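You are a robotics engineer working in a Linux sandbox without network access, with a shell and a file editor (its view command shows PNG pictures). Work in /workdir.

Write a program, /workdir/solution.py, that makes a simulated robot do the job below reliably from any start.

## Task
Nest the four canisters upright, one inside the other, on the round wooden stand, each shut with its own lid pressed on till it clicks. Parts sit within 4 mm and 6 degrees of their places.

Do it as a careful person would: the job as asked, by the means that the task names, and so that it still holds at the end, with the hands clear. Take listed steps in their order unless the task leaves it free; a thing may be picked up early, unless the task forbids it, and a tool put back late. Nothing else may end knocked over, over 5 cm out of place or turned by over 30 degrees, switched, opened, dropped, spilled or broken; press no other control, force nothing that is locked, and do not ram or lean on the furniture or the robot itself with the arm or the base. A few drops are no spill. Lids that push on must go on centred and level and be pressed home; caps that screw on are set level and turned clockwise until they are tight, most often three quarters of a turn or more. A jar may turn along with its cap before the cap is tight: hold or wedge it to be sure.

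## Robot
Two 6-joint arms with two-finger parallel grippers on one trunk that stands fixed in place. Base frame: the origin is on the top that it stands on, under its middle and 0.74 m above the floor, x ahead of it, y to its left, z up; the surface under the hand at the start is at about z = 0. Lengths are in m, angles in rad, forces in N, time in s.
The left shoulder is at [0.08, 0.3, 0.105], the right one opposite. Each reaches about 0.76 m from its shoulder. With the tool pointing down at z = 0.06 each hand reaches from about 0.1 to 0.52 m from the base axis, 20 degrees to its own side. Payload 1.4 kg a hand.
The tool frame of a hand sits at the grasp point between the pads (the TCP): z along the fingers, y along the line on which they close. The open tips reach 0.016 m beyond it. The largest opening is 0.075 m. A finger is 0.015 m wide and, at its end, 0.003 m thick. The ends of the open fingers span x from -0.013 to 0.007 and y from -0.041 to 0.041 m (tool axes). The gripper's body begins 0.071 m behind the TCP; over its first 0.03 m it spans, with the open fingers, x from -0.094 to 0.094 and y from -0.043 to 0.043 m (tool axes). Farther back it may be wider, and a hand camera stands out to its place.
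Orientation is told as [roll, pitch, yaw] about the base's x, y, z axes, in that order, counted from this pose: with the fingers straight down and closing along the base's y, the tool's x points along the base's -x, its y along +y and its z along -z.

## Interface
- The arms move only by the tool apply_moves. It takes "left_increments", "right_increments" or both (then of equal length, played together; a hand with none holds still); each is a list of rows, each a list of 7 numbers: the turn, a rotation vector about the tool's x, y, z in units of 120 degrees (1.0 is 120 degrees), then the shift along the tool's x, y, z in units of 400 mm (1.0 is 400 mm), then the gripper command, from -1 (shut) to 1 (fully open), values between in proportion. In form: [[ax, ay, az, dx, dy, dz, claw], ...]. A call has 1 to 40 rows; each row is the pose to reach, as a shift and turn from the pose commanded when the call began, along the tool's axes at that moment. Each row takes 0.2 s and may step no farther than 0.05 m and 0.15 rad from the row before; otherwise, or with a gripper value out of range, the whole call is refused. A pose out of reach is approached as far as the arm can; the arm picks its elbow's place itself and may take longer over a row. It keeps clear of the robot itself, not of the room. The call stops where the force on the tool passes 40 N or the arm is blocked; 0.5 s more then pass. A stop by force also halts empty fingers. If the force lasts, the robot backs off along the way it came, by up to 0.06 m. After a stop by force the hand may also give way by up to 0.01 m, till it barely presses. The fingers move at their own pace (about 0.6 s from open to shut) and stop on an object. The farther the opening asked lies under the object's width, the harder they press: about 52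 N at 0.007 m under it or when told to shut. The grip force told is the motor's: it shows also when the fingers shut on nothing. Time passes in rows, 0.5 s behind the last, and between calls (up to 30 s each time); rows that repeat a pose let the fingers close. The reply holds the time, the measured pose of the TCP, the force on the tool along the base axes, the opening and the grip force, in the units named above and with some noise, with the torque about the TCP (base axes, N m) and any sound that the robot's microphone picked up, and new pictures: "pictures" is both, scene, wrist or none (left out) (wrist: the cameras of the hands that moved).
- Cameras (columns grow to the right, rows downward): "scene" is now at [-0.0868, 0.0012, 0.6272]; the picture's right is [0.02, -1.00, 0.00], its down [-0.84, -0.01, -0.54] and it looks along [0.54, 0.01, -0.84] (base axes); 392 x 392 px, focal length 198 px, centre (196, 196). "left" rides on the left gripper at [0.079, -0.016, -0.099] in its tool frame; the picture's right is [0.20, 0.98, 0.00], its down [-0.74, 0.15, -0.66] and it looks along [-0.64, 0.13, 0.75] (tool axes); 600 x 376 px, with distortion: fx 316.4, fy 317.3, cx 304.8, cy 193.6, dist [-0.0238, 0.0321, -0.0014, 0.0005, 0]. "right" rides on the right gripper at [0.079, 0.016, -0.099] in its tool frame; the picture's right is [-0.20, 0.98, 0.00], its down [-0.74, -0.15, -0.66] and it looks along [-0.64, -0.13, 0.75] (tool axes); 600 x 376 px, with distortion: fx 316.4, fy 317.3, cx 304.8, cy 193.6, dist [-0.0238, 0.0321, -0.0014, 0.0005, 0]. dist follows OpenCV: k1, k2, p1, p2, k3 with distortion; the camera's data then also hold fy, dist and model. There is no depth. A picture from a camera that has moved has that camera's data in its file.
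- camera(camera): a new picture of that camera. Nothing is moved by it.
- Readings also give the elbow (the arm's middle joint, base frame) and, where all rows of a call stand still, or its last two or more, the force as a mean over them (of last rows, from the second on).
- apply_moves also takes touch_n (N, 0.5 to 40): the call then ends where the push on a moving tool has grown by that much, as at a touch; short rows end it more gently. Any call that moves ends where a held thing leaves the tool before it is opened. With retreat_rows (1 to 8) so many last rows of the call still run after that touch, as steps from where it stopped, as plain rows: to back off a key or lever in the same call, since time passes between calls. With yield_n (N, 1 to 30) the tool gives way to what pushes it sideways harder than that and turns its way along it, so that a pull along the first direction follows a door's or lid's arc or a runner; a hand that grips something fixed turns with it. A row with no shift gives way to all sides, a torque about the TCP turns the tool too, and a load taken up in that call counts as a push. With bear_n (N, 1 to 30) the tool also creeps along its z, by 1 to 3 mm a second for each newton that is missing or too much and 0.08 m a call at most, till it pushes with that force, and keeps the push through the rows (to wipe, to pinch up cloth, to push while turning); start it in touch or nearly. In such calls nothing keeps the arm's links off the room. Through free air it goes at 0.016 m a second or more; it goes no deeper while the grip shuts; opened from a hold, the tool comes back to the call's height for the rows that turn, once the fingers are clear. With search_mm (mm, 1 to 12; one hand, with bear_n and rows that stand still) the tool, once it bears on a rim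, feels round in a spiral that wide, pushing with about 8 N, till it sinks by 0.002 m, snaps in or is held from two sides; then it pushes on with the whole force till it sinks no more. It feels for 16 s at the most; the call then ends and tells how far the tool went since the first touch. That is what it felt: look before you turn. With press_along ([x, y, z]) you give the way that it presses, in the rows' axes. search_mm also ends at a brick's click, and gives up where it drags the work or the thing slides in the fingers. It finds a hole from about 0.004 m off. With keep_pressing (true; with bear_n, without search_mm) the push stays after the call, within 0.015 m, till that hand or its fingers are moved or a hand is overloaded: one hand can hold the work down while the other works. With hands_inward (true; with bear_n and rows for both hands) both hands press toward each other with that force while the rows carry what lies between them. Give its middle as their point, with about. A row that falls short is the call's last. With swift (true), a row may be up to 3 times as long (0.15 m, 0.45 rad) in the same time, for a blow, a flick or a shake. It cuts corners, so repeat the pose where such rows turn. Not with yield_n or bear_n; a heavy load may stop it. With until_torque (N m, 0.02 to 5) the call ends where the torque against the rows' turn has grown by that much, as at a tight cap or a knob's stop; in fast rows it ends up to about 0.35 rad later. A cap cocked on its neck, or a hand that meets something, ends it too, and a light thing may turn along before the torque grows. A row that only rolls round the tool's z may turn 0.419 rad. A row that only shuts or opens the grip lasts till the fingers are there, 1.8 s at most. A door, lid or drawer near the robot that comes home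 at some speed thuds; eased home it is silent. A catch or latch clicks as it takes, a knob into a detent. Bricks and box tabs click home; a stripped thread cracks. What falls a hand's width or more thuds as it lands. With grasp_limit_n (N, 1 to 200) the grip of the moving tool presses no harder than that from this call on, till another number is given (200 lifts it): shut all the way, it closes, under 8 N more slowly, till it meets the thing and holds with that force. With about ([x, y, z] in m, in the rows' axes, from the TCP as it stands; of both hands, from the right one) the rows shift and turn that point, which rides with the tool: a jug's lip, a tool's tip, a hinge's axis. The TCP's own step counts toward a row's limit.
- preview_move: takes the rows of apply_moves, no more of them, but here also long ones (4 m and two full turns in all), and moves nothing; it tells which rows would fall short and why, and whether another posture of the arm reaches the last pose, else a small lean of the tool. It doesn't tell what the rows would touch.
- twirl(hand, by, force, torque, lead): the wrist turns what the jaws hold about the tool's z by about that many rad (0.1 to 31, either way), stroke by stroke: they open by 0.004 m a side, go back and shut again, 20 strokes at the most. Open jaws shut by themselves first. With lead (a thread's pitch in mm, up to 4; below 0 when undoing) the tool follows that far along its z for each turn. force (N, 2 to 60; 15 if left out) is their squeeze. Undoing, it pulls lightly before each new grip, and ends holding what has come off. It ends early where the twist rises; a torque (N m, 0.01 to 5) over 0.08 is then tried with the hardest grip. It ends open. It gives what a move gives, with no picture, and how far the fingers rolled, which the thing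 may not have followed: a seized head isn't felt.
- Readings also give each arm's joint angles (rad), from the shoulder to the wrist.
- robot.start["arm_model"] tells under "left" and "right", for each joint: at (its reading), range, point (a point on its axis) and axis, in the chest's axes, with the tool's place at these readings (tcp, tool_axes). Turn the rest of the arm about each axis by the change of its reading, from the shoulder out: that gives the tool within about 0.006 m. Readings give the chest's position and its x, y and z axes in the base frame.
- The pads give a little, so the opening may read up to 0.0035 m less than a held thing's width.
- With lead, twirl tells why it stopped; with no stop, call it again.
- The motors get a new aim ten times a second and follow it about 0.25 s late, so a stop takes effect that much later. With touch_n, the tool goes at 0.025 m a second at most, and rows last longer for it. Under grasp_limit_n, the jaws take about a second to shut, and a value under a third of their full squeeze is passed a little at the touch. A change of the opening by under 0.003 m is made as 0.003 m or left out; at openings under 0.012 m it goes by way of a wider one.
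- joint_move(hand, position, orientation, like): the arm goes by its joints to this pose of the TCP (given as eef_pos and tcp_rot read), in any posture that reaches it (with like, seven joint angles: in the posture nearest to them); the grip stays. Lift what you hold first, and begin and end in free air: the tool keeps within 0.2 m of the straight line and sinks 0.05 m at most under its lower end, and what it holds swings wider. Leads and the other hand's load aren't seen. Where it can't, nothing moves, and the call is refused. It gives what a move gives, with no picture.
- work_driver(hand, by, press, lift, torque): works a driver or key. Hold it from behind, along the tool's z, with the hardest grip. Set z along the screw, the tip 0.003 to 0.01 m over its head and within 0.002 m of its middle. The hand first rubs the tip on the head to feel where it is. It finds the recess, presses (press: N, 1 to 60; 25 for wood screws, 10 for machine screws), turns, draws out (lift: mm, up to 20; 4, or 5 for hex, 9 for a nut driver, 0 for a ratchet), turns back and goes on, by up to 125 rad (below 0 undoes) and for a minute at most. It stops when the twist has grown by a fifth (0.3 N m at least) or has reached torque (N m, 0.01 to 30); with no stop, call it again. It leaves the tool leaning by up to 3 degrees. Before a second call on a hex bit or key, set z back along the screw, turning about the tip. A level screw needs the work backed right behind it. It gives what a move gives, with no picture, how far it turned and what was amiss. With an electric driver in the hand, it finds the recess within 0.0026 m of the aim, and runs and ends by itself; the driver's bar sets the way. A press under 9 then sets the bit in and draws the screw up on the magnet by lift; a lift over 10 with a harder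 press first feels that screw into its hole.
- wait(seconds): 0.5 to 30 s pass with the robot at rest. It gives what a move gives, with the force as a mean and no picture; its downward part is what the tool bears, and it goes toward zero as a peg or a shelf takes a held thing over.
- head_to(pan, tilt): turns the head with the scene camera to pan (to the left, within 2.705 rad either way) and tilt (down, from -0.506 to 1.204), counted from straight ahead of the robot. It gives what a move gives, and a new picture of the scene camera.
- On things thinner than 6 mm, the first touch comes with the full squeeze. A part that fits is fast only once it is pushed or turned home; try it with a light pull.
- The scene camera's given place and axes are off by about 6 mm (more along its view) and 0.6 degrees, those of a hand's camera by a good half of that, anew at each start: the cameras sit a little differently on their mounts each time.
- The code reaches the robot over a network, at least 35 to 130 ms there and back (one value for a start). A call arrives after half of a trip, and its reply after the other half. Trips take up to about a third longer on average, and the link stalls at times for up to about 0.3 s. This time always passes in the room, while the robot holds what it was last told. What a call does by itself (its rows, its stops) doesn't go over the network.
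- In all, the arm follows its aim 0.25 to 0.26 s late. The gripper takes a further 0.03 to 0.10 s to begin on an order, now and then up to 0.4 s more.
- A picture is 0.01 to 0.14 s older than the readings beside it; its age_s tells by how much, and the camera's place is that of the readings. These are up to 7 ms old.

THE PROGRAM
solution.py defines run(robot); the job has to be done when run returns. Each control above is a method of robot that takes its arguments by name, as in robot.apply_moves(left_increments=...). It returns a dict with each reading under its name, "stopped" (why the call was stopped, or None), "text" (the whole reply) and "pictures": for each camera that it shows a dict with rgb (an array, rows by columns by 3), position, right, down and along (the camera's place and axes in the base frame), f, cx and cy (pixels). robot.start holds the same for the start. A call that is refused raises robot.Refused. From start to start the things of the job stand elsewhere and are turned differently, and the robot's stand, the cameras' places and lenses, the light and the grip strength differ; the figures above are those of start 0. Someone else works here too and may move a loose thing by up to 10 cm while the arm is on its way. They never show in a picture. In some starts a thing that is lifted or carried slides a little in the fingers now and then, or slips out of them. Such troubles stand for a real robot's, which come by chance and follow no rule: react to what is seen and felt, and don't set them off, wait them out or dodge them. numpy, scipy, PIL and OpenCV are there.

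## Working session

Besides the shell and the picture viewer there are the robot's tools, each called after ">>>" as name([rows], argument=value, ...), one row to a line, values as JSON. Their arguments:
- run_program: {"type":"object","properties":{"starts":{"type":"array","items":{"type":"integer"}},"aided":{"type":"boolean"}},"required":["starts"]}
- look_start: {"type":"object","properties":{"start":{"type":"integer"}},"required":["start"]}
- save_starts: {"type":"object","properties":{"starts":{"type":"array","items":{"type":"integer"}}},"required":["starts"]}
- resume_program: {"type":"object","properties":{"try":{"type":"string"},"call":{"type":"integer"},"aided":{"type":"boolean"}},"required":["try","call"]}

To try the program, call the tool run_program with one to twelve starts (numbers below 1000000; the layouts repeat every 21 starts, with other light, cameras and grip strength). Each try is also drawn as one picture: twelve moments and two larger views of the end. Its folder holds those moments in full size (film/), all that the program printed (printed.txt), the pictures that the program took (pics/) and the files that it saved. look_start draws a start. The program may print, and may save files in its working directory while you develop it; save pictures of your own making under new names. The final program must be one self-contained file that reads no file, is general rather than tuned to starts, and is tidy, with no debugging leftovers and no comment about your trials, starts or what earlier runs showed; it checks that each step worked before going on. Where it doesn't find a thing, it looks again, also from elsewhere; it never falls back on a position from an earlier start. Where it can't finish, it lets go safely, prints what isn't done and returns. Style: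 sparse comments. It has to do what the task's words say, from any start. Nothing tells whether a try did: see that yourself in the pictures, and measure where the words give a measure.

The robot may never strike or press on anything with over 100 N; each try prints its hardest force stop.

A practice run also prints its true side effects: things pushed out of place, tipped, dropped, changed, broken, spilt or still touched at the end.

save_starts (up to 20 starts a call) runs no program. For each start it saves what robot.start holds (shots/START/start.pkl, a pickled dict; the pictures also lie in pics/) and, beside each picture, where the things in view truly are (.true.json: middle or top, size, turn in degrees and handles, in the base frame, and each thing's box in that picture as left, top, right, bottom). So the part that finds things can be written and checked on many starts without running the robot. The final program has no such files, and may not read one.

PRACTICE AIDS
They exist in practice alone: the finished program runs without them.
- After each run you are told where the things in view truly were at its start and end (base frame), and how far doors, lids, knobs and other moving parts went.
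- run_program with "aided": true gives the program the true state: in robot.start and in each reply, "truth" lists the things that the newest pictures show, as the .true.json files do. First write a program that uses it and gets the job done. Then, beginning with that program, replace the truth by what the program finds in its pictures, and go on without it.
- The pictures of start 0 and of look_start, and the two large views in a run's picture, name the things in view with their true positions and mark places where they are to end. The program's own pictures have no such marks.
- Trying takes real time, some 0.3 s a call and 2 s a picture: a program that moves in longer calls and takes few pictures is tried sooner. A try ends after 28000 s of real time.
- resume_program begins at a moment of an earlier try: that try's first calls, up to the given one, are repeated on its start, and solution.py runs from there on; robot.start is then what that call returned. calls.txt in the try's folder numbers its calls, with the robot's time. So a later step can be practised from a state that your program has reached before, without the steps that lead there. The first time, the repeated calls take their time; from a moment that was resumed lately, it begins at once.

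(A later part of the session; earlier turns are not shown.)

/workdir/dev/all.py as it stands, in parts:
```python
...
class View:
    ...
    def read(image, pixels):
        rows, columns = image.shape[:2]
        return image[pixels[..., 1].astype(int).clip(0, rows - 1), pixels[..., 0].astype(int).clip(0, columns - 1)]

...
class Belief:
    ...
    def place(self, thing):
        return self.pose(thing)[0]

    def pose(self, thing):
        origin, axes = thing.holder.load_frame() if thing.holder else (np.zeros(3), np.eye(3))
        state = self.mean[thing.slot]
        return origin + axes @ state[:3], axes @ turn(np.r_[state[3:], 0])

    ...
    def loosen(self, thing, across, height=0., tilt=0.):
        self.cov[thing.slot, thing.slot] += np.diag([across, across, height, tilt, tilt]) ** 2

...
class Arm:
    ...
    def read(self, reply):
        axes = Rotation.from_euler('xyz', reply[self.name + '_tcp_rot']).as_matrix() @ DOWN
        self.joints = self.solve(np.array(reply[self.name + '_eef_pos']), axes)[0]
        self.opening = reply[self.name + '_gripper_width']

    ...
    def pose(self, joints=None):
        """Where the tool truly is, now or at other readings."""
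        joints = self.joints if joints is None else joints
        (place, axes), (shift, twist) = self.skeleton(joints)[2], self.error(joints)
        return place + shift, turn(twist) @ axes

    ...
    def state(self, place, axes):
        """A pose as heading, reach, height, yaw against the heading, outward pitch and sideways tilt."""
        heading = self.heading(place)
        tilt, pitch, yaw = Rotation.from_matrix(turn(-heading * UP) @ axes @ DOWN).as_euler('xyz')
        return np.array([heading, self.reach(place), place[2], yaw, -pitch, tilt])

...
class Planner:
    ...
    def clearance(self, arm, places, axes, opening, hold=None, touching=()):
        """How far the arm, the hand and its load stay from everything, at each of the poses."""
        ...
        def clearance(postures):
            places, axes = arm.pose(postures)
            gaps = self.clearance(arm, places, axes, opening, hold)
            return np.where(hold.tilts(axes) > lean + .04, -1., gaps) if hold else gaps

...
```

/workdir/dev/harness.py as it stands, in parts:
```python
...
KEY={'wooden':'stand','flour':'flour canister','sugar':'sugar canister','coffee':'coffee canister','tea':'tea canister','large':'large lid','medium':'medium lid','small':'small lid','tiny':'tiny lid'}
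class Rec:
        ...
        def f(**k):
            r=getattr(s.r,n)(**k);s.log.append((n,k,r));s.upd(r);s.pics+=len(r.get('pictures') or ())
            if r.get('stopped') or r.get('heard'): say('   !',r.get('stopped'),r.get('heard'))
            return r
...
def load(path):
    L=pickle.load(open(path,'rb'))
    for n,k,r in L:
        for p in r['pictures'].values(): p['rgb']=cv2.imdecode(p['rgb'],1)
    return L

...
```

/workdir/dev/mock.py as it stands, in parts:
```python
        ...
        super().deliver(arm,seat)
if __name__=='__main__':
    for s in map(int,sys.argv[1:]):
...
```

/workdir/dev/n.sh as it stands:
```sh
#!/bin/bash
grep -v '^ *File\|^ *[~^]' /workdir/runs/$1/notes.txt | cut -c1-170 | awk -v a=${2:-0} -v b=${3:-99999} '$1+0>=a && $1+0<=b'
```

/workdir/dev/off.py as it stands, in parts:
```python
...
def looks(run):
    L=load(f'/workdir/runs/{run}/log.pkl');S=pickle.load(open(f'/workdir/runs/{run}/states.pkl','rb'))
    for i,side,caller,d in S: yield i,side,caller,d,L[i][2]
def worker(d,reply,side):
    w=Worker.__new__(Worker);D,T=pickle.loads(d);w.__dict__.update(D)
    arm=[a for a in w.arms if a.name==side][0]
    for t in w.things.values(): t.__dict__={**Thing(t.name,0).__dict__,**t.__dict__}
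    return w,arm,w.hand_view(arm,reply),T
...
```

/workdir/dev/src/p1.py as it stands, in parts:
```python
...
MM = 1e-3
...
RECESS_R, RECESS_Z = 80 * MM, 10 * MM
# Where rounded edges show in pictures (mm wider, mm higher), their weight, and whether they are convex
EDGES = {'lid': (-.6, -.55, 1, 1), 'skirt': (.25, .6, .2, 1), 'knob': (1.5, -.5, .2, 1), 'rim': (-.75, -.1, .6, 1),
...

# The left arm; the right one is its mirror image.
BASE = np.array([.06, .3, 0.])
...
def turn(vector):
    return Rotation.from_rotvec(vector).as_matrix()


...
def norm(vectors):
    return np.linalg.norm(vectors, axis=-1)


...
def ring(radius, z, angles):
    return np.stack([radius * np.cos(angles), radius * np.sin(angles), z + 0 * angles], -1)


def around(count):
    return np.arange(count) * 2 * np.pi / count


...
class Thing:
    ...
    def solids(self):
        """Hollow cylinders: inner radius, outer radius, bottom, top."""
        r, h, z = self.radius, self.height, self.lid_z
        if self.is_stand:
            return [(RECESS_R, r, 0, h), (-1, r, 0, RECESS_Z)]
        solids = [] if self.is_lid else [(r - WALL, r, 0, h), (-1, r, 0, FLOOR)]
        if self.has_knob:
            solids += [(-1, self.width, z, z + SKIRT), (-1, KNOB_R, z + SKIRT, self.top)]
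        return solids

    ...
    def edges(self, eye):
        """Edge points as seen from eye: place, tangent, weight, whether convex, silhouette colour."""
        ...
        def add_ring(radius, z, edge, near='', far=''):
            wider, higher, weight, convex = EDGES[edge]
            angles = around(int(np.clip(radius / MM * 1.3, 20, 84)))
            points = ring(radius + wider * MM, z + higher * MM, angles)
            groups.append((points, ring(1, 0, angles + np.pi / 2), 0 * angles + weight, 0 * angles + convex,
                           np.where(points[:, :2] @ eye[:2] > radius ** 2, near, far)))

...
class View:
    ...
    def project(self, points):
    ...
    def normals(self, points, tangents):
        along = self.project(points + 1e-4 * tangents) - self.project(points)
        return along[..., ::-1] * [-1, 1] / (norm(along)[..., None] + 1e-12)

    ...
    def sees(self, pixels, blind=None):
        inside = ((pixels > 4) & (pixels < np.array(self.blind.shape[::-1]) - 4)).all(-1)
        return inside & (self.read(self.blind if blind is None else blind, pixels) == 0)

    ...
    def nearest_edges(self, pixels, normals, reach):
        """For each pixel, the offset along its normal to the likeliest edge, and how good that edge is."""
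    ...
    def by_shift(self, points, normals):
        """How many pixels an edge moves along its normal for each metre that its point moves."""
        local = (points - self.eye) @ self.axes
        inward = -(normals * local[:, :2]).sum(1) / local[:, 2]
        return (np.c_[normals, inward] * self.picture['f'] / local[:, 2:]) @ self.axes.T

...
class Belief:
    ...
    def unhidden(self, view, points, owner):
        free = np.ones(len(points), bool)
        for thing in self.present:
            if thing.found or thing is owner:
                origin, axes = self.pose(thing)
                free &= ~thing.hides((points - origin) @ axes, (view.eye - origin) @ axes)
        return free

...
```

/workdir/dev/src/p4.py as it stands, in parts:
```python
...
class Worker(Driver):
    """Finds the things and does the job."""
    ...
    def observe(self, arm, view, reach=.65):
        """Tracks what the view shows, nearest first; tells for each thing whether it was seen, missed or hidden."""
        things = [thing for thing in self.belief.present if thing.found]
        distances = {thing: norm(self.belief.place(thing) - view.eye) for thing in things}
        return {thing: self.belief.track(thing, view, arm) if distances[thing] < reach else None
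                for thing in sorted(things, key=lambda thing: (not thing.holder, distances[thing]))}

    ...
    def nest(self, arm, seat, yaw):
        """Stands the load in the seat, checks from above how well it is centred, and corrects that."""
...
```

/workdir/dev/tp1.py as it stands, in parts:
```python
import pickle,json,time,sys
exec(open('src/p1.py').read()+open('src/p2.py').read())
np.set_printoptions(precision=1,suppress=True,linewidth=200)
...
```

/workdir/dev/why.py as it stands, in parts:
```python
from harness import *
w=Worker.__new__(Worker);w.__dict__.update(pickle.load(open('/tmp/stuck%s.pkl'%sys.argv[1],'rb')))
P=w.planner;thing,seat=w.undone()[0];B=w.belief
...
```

```bash
cd /workdir/dev && python - <<'E'
s=open('why.py').read()
s=s.replace("w=Worker.__new__(Worker);w.__dict__.update(pickle.load(open('/tmp/stuck%s.pkl'%sys.argv[1],'rb')))","w=Worker.__new__(Worker);w.__dict__.update(pickle.load(open('/tmp/stuck%s.pkl'%sys.argv[1],'rb')) if len(sys.argv)<3 else pickle.load(open('/workdir/runs/%s/ck_%s.pkl'%tuple(sys.argv[1:]),'rb'))[0])")
s+="print('route from now',[(a.name,a.state(*a.pose()).round(2).tolist(),P.clearance(a,*a.pose(a.joints[None]),45*MM)) for a in w.arms])\n"
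open('why.py','w').write(s)
E
python why.py 023_start1 130 | cut -c1-330; python why.py 023_start3 133 | cut -c1-330|tail -18
```

```text
small lid coffee canister [('sta', [0.37, 0.26]), ('flo', [0.63, 0.39]), ('sug', [0.55, 0.01]), ('cof', [0.44, -0.19]), ('tea', [0.44, -0.19]), ('lar', [0.33, 0.02]), ('med', [0.4, 0.47]), ('sma', [0.83, -0.52])]
left reach 1.13 0.62
  0.05 pick . . . . . . . . . | put . . . . . . . . .
  0.20 pick . . . . . . . . . | put . . . . . . . . .
  0.33 pick . . . . . . . . . | put . . . . . . . . .
  0.46 pick . . . . . . . . . | put . . . . . . . . .
  0.60 pick . . . . . . . . . | put . . . . . . . . .
  0.74 pick . . . . . . . . . | put . . . . . . . . .
  0.86 pick . . . . . . . . . | put 62 62 62 . . . . . .
right reach 0.80 0.39
  0.05 pick . . . . . . . . . | put 84 84 84 84 84 84 84 84 84
  0.20 pick . . . . . . . . . | put 84 84 84 84 84 84 84 84 84
  0.33 pick . . . . . . . . . | put 82 82 82 82 82 82 82 82 82
  0.46 pick . . . . . . . . . | put 79 79 79 79 79 79 79 79 79
  0.60 pick . . . . . . . . . | put 74 74 74 74 74 74 74 74 74
  0.74 pick . . . . . . . . . | put 68 68 68 68 68 68 68 68 68
  0.86 pick . . . . . . . . . | put 62 62 62 62 62 62 62 62 62
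1.0
small lid [([0.44, -0.4], 5), ([0.38, -0.36], 5), ([0.48, -0.34], 5), ([0.32, -0.32], 5), ([0.52, -0.4], 5), ([0.28, -0.16], 5), ([0.16, 0.08], 5), ([0.16, -0.02], 5), ([0.28, -0.24], 5), ([0.56, -0.32], 5), ([0.18, -0.1], 5), ([0.34, -0.12], 5), ([0.58, -0.44], 5), ([0.6, -0.26], 5)]
coffee canister [([0.38, -0.32], 1.0), ([0.44, -0.36], 1.0), ([0.3, -0.16], 1.0), ([0.16, 0.08], 1.0), ([0.32, -0.36], 1.0), ([0.32, -0.28], 1.0), ([0.5, -0.32], 1.0), ([0.16, -0.02], 1.0), ([0.5, -0.4], 1.0), ([0.2, -0.1], 1.0), ([0.36, -0.12], 1.0), ([0.26, -0.22], 1.0), ([0.56, -0.28], 1.0), ([0.26, -0.32], 1.0)]
route from now [('left', [1.64, 0.22, 0.21, 0.0, 0.29, -0.0], array([0.1])), ('right', [0.28, 0.39, 0.17, -0.0, 0.2, 0.0], array([0.1]))]
  0.20 pick . . . . . . . . . | put . . . . . . . . .
  0.33 pick . . . . . . . . . | put 77 77 77 . . . . . .
  0.46 pick . . . . . . . . . | put 77 77 77 77 77 77 77 . .
  0.60 pick . . . . . . . . . | put 74 74 74 74 74 74 74 . .
  0.74 pick . . . . . . . . . | put 68 68 68 68 68 68 68 . .
  0.86 pick . . . . . . . . . | put 61 61 54 52 61 54 62 . .
right reach 0.85 0.49
  0.05 pick . . . . . . . . . | put . . . . . . . . .
  0.20 pick . . . . . . . . . | put . . . . . . . . .
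  0.33 pick . . . . . . . . . | put 77 77 77 . . . . . .
  0.46 pick . . . . . . . . . | put 77 77 77 77 77 . 77 . .
  0.60 pick . . . . . . . . . | put 74 74 74 74 74 74 74 . .
  0.74 pick . . . . . . . . . | put 68 68 68 68 68 68 68 . .
  0.86 pick . . . . . . . . . | put 62 61 62 54 62 61 62 . .
1.0
small lid [([0.14, -0.08], 5), ([0.2, -0.12], 5), ([0.36, 0.56], 5), ([0.28, -0.16], 5), ([0.36, -0.14], 5), ([0.12, 0.1], 5), ([0.24, 0.16], 5), ([0.54, 0.3], 5), ([0.32, -0.22], 5), ([0.42, -0.18], 5), ([0.5, -0.16], 5), ([0.56, -0.12], 5), ([0.6, 0.34], 5), ([0.46, -0.24], 5)]
coffee canister [([0.42, -0.14], 1.0), ([0.34, -0.16], 1.0), ([0.44, -0.22], 1.0), ([0.36, -0.24], 1.0), ([0.5, -0.18], 1.0), ([0.26, -0.16], 1.0), ([0.38, -0.08], 1.0), ([0.28, -0.24], 1.0), ([0.12, 0.08], 1.0), ([0.54, -0.24], 1.0), ([0.54, -0.12], 1.0), ([0.16, -0.12], 1.0), ([0.14, -0.02], 1.0), ([0.58, -0.18], 1.0)]
route from now [('left', [-0.66, 0.44, 0.17, -0.01, 0.32, 0.0], array([0.1])), ('right', [-1.65, 0.22, 0.21, 0.0, 0.25, 0.0], array([0.1]))]
```

```bash
cd /workdir/dev && for r in 1 3; do ./n.sh 023_start$r 0 62 | grep 'sma\|inspect\|sweep\|search' | cut -c1-150; echo; done; python - <<'E'
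from harness import *
for r,c in (('023_start1',130),('023_start3',133)):
    d=pickle.load(open(f'/workdir/runs/{r}/ck_{c}.pkl','rb'))[0];B=d['belief'];t=B.things['small lid'];print(B.place(t)*1e3,t.confirmed)
E
```

```text
  8 search [3]
  8     found [('sta', 6), ('flo', 2), ('sug', 6), ('cof', 4), ('tea', 8), ('lar', 8), ('med', 9), ('sma', 1457), ('tin', 3)]
  8 inspect stand
  8 sweep left
 27 inspect small lid
 28 sweep right
 47     see sma-26/0/1.8
 47 lose small lid
 47 search [9]
 47     found [('sma', 1247)]
 49     see sma+32/33/49.8

  8 search [3]
  8     found [('sta', 12), ('flo', 26), ('sug', 30), ('cof', 21), ('tea', 14), ('lar', 6), ('med', 14), ('sma', 1567), ('tin', 16)]
  8 inspect stand
  8 sweep left
 27 inspect small lid
 28 sweep right
 47     see sma-15/0/10.1
 47 lose small lid
 47 search [9]
 47     found [('sma', 1109)]
 49     see sma+30/32/42.8

[ 834.4 -519.7   -0. ] True
[ 904.3 -223.1   -0. ] True
```

```bash
cd /workdir/dev && python - <<'E'
s=open('src/p1.py').read()
a=s.index("# Where rounded edges show");b=s.index("# The left arm;")
s=s[:a]+'''# The edges: which way they face (outward, upward), then in mm how much wider and higher they are than
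# nominal and their rounding, where they show when they face the camera, and their weights in both cases
EDGES = {
    'lid': ((1, 1), (0, 0, 1.8), (-.3, -1.), (1, 1)),
    'skirt': ((1, -1), (0, 0, .8), (0, .8), (.4, 0)),
    'knob': ((1, 1), (1.8, 0, 1.), (1.5, -.5), (.2, .2)),
    'rim': ((1, 1), (0, 0, 1.), (0, -1.), (.8, .4)),
    'mouth': ((-1, 1), (0, 0, 1.), (0, -1.), (.8, .4)),
    'stand': ((1, 1), (0, 0, 3.5), (-.9, -1.65), (1, 1)),
    'recess': ((-1, 1), (.45, .3, 0), (.45, .3), (.6, .6)),
    'foot': ((1, -1), (0, 0, 3.), (0, 0), (0, 0)),
}

'''+s[b:]
a=s.index("            wider, higher, weight, convex = EDGES[edge]");b=s.index("        if self.has_knob:\n            add_ring")
s=s[:a]+'''            facing, (wider, higher, rounding), shaded, weights = EDGES[edge]
            angles = around(int(np.clip(radius / MM * 1.3, 20, 84)))
            toward = ring(1, 0, angles) @ eye - radius
            grazing = np.c_[eye[2] - z + 0 * toward, -toward] / np.hypot(eye[2] - z, toward)[:, None]
            grazing *= np.sign(grazing @ facing)[:, None]
            is_silhouette = (grazing * facing >= 0).all(1)
            shifts = MM * np.where(is_silhouette[:, None], rounding * (grazing - facing) + [wider, higher], shaded)
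            groups.append((ring(radius + shifts[:, 0], z + shifts[:, 1], angles), ring(1, 0, angles + np.pi / 2),
                           np.where(is_silhouette, *weights), 0 * angles + facing[0], np.where(toward > 0, near, far)))

'''+s[b:]
open('src/p1.py','w').write(s)
E
cat > cal.py <<'E'
"""Calibrates EDGES against truth."""
from off import *
import multiprocessing as mp
E=nest.EDGES;NAMES=[n for n in E if n!='foot']
def getp(): return np.array([[*E[n][1],*E[n][2]] for n in NAMES],float).ravel()
def setp(p):
    for n,q in zip(NAMES,p.reshape(-1,5)): E[n]=(E[n][0],tuple(q[:3]),tuple(q[3:]),E[n][3])
def truth_of(r): return {KEY[t['name'].split()[0]]:t for t in r.get('truth',[]) if t['name'].split()[0] in KEY}
def prepare(run):
    out=[]
    for i,side,caller,d,r in looks(run):
        w,arm,v,_=worker(d,r,side);T=truth_of(r);B=w.belief
        if not arm.calibrated: continue
        seen=w.observe(arm,v,.4);arm.aim(v)
        ts=[t for t in B.present if seen.get(t) and t.name in T and T[t.name]['tilt']<=1]
        if not ts: continue
        P={t:np.array(T[t.name]['centre'])-[0,0,t.height/2] for t in ts}
        for t in ts:
            if not t.holder: P[t][2]=min((0,4,10,14),key=lambda z:abs(z*MM-P[t][2]))*MM
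        off=np.mean([P[t]-B.place(t) for t in ts],0)
        if max(norm(P[t]-B.place(t)-off) for t in ts)>4*MM: continue
        items=[]
        for t in ts:
            o,A=B.pose(t);e=(v.eye-o)@A;pts=t.edges(e)[0]
            items.append((t,P[t],A if t.holder else np.eye(3),B.unhidden(v,o+pts@A.T,t),B.place(t)+off-P[t]))
        v.eye=v.eye+off;v.likeness=v.neutral=None;v.picture=dict(v.picture,rgb=None)
        out.append((run,i,v,items))
    return out
def solve(rec,derive=True):
    run,i,v,items=rec;eye0,ax0=v.eye.copy(),v.axes.copy();n=len(items);c=np.array([v.picture['cx'],v.picture['cy']])
    sd=np.r_[[3*MM]*3,[.01]*3,.003,1.5,1.5]
    for t,*_ in items: sd=np.r_[sd,.3*MM,.3*MM,.3*MM if t.holder else .1*MM,[.008 if t.holder else .001]*2,.3,.3]
    K=np.diag(sd**-2.);x=np.zeros(len(sd));p0=getp()
    for k,it in enumerate(items): x[9+7*k:12+7*k]=it[4]*.5
    for step,reach in enumerate((3,2,1.5,1,.8,.7,.7)):
        v.eye=eye0+x[:3];v.axes=turn(x[3:6])@ax0;R=[];O=[];W=[];Q=[];stat=[]
        for k,(t,P,A,free,_) in enumerate(items):
            s=x[9+7*k:16+7*k];o=P+s[:3];A=turn(np.r_[s[3:5],0])@A;e=(v.eye-o)@A
            pts,tan,wt,cvx,col=t.edges(e)
            if len(pts)!=len(free): continue
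            X=o+pts@A.T;ok=free&v.sees(v.project(X))&(wt>0)
            if ok.sum()<5: continue
            X,tan=X[ok],tan[ok]@A.T;px=v.project(X);nr=v.normals(X,tan);bs=v.by_shift(X,nr)
            r=np.zeros((len(X),len(x)));r[:,:3]=-bs;r[:,3:6]=-np.cross(X-v.eye,bs);r[:,6]=(nr*(px-c)).sum(1);r[:,7:9]=nr
            r[:,9+7*k:16+7*k]=np.c_[bs,np.cross(X-o,bs)[:,:2],cvx[ok],1+0*cvx[ok]]
            lin=r[:,6:9]@x[6:9]+r[:,14+7*k:16+7*k]@s[5:]
            of,sc=v.nearest_edges(px+nr*lin[:,None],nr,reach)
            R.append(r);O.append(of);W.append(wt[ok]*sc/(.6*reach)**2);stat.append((t.name,(wt[ok]*sc).sum()/(wt[ok].sum()+5)))
            if step==6 and derive:
                q=np.zeros((len(X),len(p0)))
                for j in range(len(p0)):
                    p=p0.copy();p[j]+=.1;setp(p);q[:,j]=(((t.edges(e)[0]-pts)[ok]@A.T)*bs).sum(1)/.1
                setp(p0);Q.append(q)
        if not R: v.eye,v.axes=eye0,ax0;return None
        R,O,W=np.vstack(R),np.concatenate(O),np.concatenate(W)
        H=R.T*W@R+K;g=R.T*W@O-K@x;dx=np.linalg.solve(H,g);x=x+dx
    v.eye,v.axes=eye0,ax0
    if not derive: return stat
    Q=np.vstack(Q);C=R.T*W@Q
    return Q.T*W@Q-C.T@np.linalg.solve(H,C),Q.T*W@O-C.T@dx,stat
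def job(a):
    setp(a[1]);return [solve(r) for r in RECS[a[0]::2]]
if __name__=='__main__':
    np.set_printoptions(precision=2,suppress=True)
    RECS=sum(map(prepare,sys.argv[1:]),[]);print(len(RECS));p=getp();start=p.copy()
    for it in range(5):
        with mp.Pool(2) as pool: res=[r for r in sum(pool.map(job,[(0,p),(1,p)]),[]) if r]
        H=sum(r[0] for r in res);g=sum(r[1] for r in res);K=np.eye(len(p))*30
        p=p+1.3*np.linalg.solve(H+K,g-K@(p-start)*.2);S={}
        for r in res:
            for n,s in r[2]: S.setdefault(n.split()[-1],[]).append(s)
        print({n:round(np.mean(s),3) for n,s in S.items()},flush=True)
    sd=np.sqrt(np.diag(np.linalg.inv(H+K*.1)))
    for n,q,e in zip(NAMES,p.reshape(-1,5),sd.reshape(-1,5)): print(n,q,e)
E
export OMP_NUM_THREADS=1 OPENBLAS_NUM_THREADS=1; time python cal.py 022_start17 023_start0 023_start1 023_start3 023_start7; cat /workdir/runs/023*/notes.txt | grep -o ' [a-z]*-[-0-9]*/[-0-9]*/[0-9.]*' | tr '\n' ' ' | cut -c1-900
```

```text
282
{'canister': np.float64(0.599), 'stand': np.float64(0.586), 'lid': np.float64(0.552)}
{'canister': np.float64(0.613), 'stand': np.float64(0.608), 'lid': np.float64(0.571)}
{'canister': np.float64(0.624), 'stand': np.float64(0.61), 'lid': np.float64(0.586)}
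{'canister': np.float64(0.627), 'stand': np.float64(0.611), 'lid': np.float64(0.589)}
{'canister': np.float64(0.628), 'stand': np.float64(0.612), 'lid': np.float64(0.589)}
lid [-0.57 -0.75  0.64 -0.72 -1.04] [0.03 0.14 0.09 0.03 0.13]
skirt [ 0.28 -0.19  0.34  0.    0.8 ] [0.03 0.14 0.13 0.58 0.58]
knob [ 1.57 -0.04  1.86  1.56 -1.03] [0.06 0.14 0.21 0.04 0.13]
rim [-0.11  0.31  1.14 -0.14 -0.03] [0.03 0.14 0.09 0.04 0.13]
mouth [-0.17  0.35  0.68 -0.22  0.86] [0.03 0.13 0.1  0.03 0.13]
stand [-0.87 -0.94  1.66 -0.98 -1.95] [0.07 0.19 0.23 0.07 0.14]
recess [0.37 0.26 0.04 0.23 0.44] [0.07 0.19 0.27 0.07 0.16]
 lar-12/20/2.3  lar-14/16/8.2  lar-14/21/5.8  lar-18/18/10.6  lar-11/21/8.2  lar-17/24/11.5  lar-3/5/0.7  lar-1/-1/1.8  sma-26/0/1.8  sma-15/0/10.1  tea-23/16/19.2  tea-26/13/34.3  tea-20/9/31.0  tea-19/8/2.5  tin-23/1/10.2  tea-21/13/8.4  tin-21/10/29.6 
real	1m19.405s
user	1m40.038s
sys	0m2.727s
```

```bash
cd /workdir/dev && cat > ev.py <<'E'
"""Relative error of thing against seat in single pictures."""
from off import *
from cal import truth_of
import multiprocessing as mp,copy
E=nest.EDGES
def gather(runs):
    out=[]
    for run in runs:
        for i,side,caller,d,r in looks(run):
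            D,_=pickle.loads(d);T=truth_of(r);B=D['belief'];arm=[a for a in D['arms'] if a.name==side][0]
            for t in B.present:
                s=arm.errand if t is arm.load else t.seat
                if not isinstance(s,Thing) or t.name not in T or s.name not in T or T[t.name]['tilt']>1: continue
                if t.holder and abs(arm.opening-22.6*MM)>3*MM and t.has_knob: continue
                out.append((run,i,side,d,r,t.name,s.name,np.array(T[t.name]['centre'])-T[s.name]['centre']))
    return out
def one(k):
    run,i,side,d,r,tn,sn,true=G_[k];w,arm,v,_=worker(d,r,side);B=w.belief;t,s=w.things[tn],w.things[sn]
    for x in (t,s):
        if not x.holder: B.mean[x.slot][2:]=min((0,4,10,14),key=lambda z:abs(z*MM-B.place(x)[2]))*MM,0,0
        B.loosen(x,(.3 if x.holder else 1.5)*MM)
    seen=w.observe(arm,v,.35)
    if not(seen[t] and seen[s]): return None
    arm.aim(v);f=(B.place(s)-v.eye)[:2];f/=norm(f);e=(B.place(t)-B.place(s)-true)[:2]*1e3
    el=np.degrees(np.arcsin(-(B.place(s)+s.height*UP-v.eye)[2]/norm(B.place(s)+s.height*UP-v.eye)))
    kind=('held ' if t.holder else 'stands ')+('lid' if t.is_lid else 'flour' if s.is_stand else 'can')
    return kind,e@f,e@[-f[1],f[0]],el,run[4:],i,tn[:3]
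def evaluate(label,show=False):
    with mp.Pool(2) as p: R=[r for r in p.map(one,range(len(G_))) if r]
    print(label,end=': ')
    for kind in sorted({r[0] for r in R}):
        a=np.array([r[1:3] for r in R if r[0]==kind]);print('%s n%d %+.1f/%.2f lat %.2f |'%(kind,len(a),a[:,0].mean(),np.sqrt((a[:,0]**2).mean()),np.sqrt((a[:,1]**2).mean())),end=' ')
    print(flush=True)
    if show: print([(r[0],round(r[1],1),round(r[2],1),int(r[3]),*r[4:]) for r in R if np.hypot(r[1],r[2])>show])
def setup(runs):
    global G_;G_=gather(runs)
E
cat > t1.py <<'E'
import ev
from ev import *
setup(['022_start17','023_start0','023_start1','023_start3','023_start7'])
evaluate('torus')
def put(n,a,b,w=None): E[n]=(E[n][0],a,b,w or E[n][3])
put('lid',(-.57,-.75,.64),(-.72,-1.04));put('skirt',(.28,-.19,.34),(0,.8));put('knob',(1.57,-.04,1.86),(1.56,-1.03));put('rim',(-.11,.31,1.14),(-.14,-.03));put('mouth',(-.17,.35,.68),(-.22,.86));put('stand',(-.87,-.94,1.66),(-.98,-1.95));put('recess',(.37,.26,0),(.23,.44))
evaluate('cal',1.8)
put('rim',(-.11,.31,1.14),(-.14,-.03),(1,0));put('mouth',(-.17,.35,.68),(-.22,.86),(1,0))
evaluate('sil only',1.8)
E
export OMP_NUM_THREADS=1 OPENBLAS_NUM_THREADS=1; time python t1.py | sed 's/np.float64//g'
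```

```text
torus: held can n18 -1.0/1.93 lat 1.02 | held flour n3 -0.1/1.94 lat 1.83 | held lid n23 +0.0/1.47 lat 0.78 | stands can n34 -0.0/1.11 lat 0.69 | stands flour n6 +1.3/1.73 lat 0.96 | 
cal: held can n18 -0.7/1.72 lat 0.99 | held flour n3 +0.6/2.18 lat 1.71 | held lid n20 +0.1/1.41 lat 0.90 | stands can n25 -0.1/0.61 lat 0.54 | stands flour n6 +1.0/1.09 lat 0.75 | 
[('held can', (-3.9), (1.6), 8, 'start17', 10, 'cof'), ('held can', (-5.1), (-0.7), 10, 'start17', 18, 'cof'), ('held lid', (3.2), (0.7), 17, 'start17', 45, 'med'), ('held lid', (-2.8), (2.0), 17, 'start17', 47, 'med'), ('held flour', (3.4), (2.0), 33, 'start17', 80, 'flo'), ('held flour', (0.1), (2.2), 47, 'start0', 273, 'flo'), ('held lid', (-2.1), (1.6), 58, 'start1', 91, 'tin'), ('held can', (-2.2), (-1.0), 53, 'start1', 118, 'tea'), ('held lid', (-2.1), (-1.8), 30, 'start7', 310, 'med'), ('held lid', (2.3), (-0.9), 36, 'start7', 312, 'med'), ('held can', (1.1), (-2.4), 11, 'start7', 446, 'sug')]
sil only: held can n18 -0.7/1.71 lat 0.95 | held flour n3 +0.2/1.58 lat 1.78 | held lid n20 +0.1/1.31 lat 1.00 | stands can n25 -0.0/0.67 lat 0.57 | stands flour n6 +0.8/1.45 lat 0.91 | 
[('held can', (-3.8), (1.6), 8, 'start17', 10, 'cof'), ('held can', (-5.2), (-0.5), 10, 'start17', 18, 'cof'), ('held lid', (2.2), (0.7), 17, 'start17', 45, 'med'), ('held lid', (-2.3), (2.3), 17, 'start17', 47, 'med'), ('held flour', (2.2), (2.1), 33, 'start17', 80, 'flo'), ('held flour', (0.2), (2.3), 47, 'start0', 273, 'flo'), ('held lid', (-2.0), (1.8), 58, 'start1', 91, 'tin'), ('held can', (-2.1), (-0.8), 53, 'start1', 118, 'tea'), ('held lid', (-2.5), (-1.9), 30, 'start7', 310, 'med'), ('held lid', (2.6), (-1.0), 36, 'start7', 312, 'med'), ('stands flour', (1.8), (0.9), 51, 'start7', 409, 'flo'), ('stands flour',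 (2.3), (0.6), 51, 'start7', 423, 'flo'), ('stands flour', (1.5), (1.4), 51, 'start7', 437, 'flo'), ('held can', (1.1), (-2.5), 11, 'start7', 446, 'sug'), ('stands can', (-1.5), (-1.1), 46, 'start7', 481, 'sug')]
real	0m58.239s
user	1m48.213s
sys	0m2.866s
```

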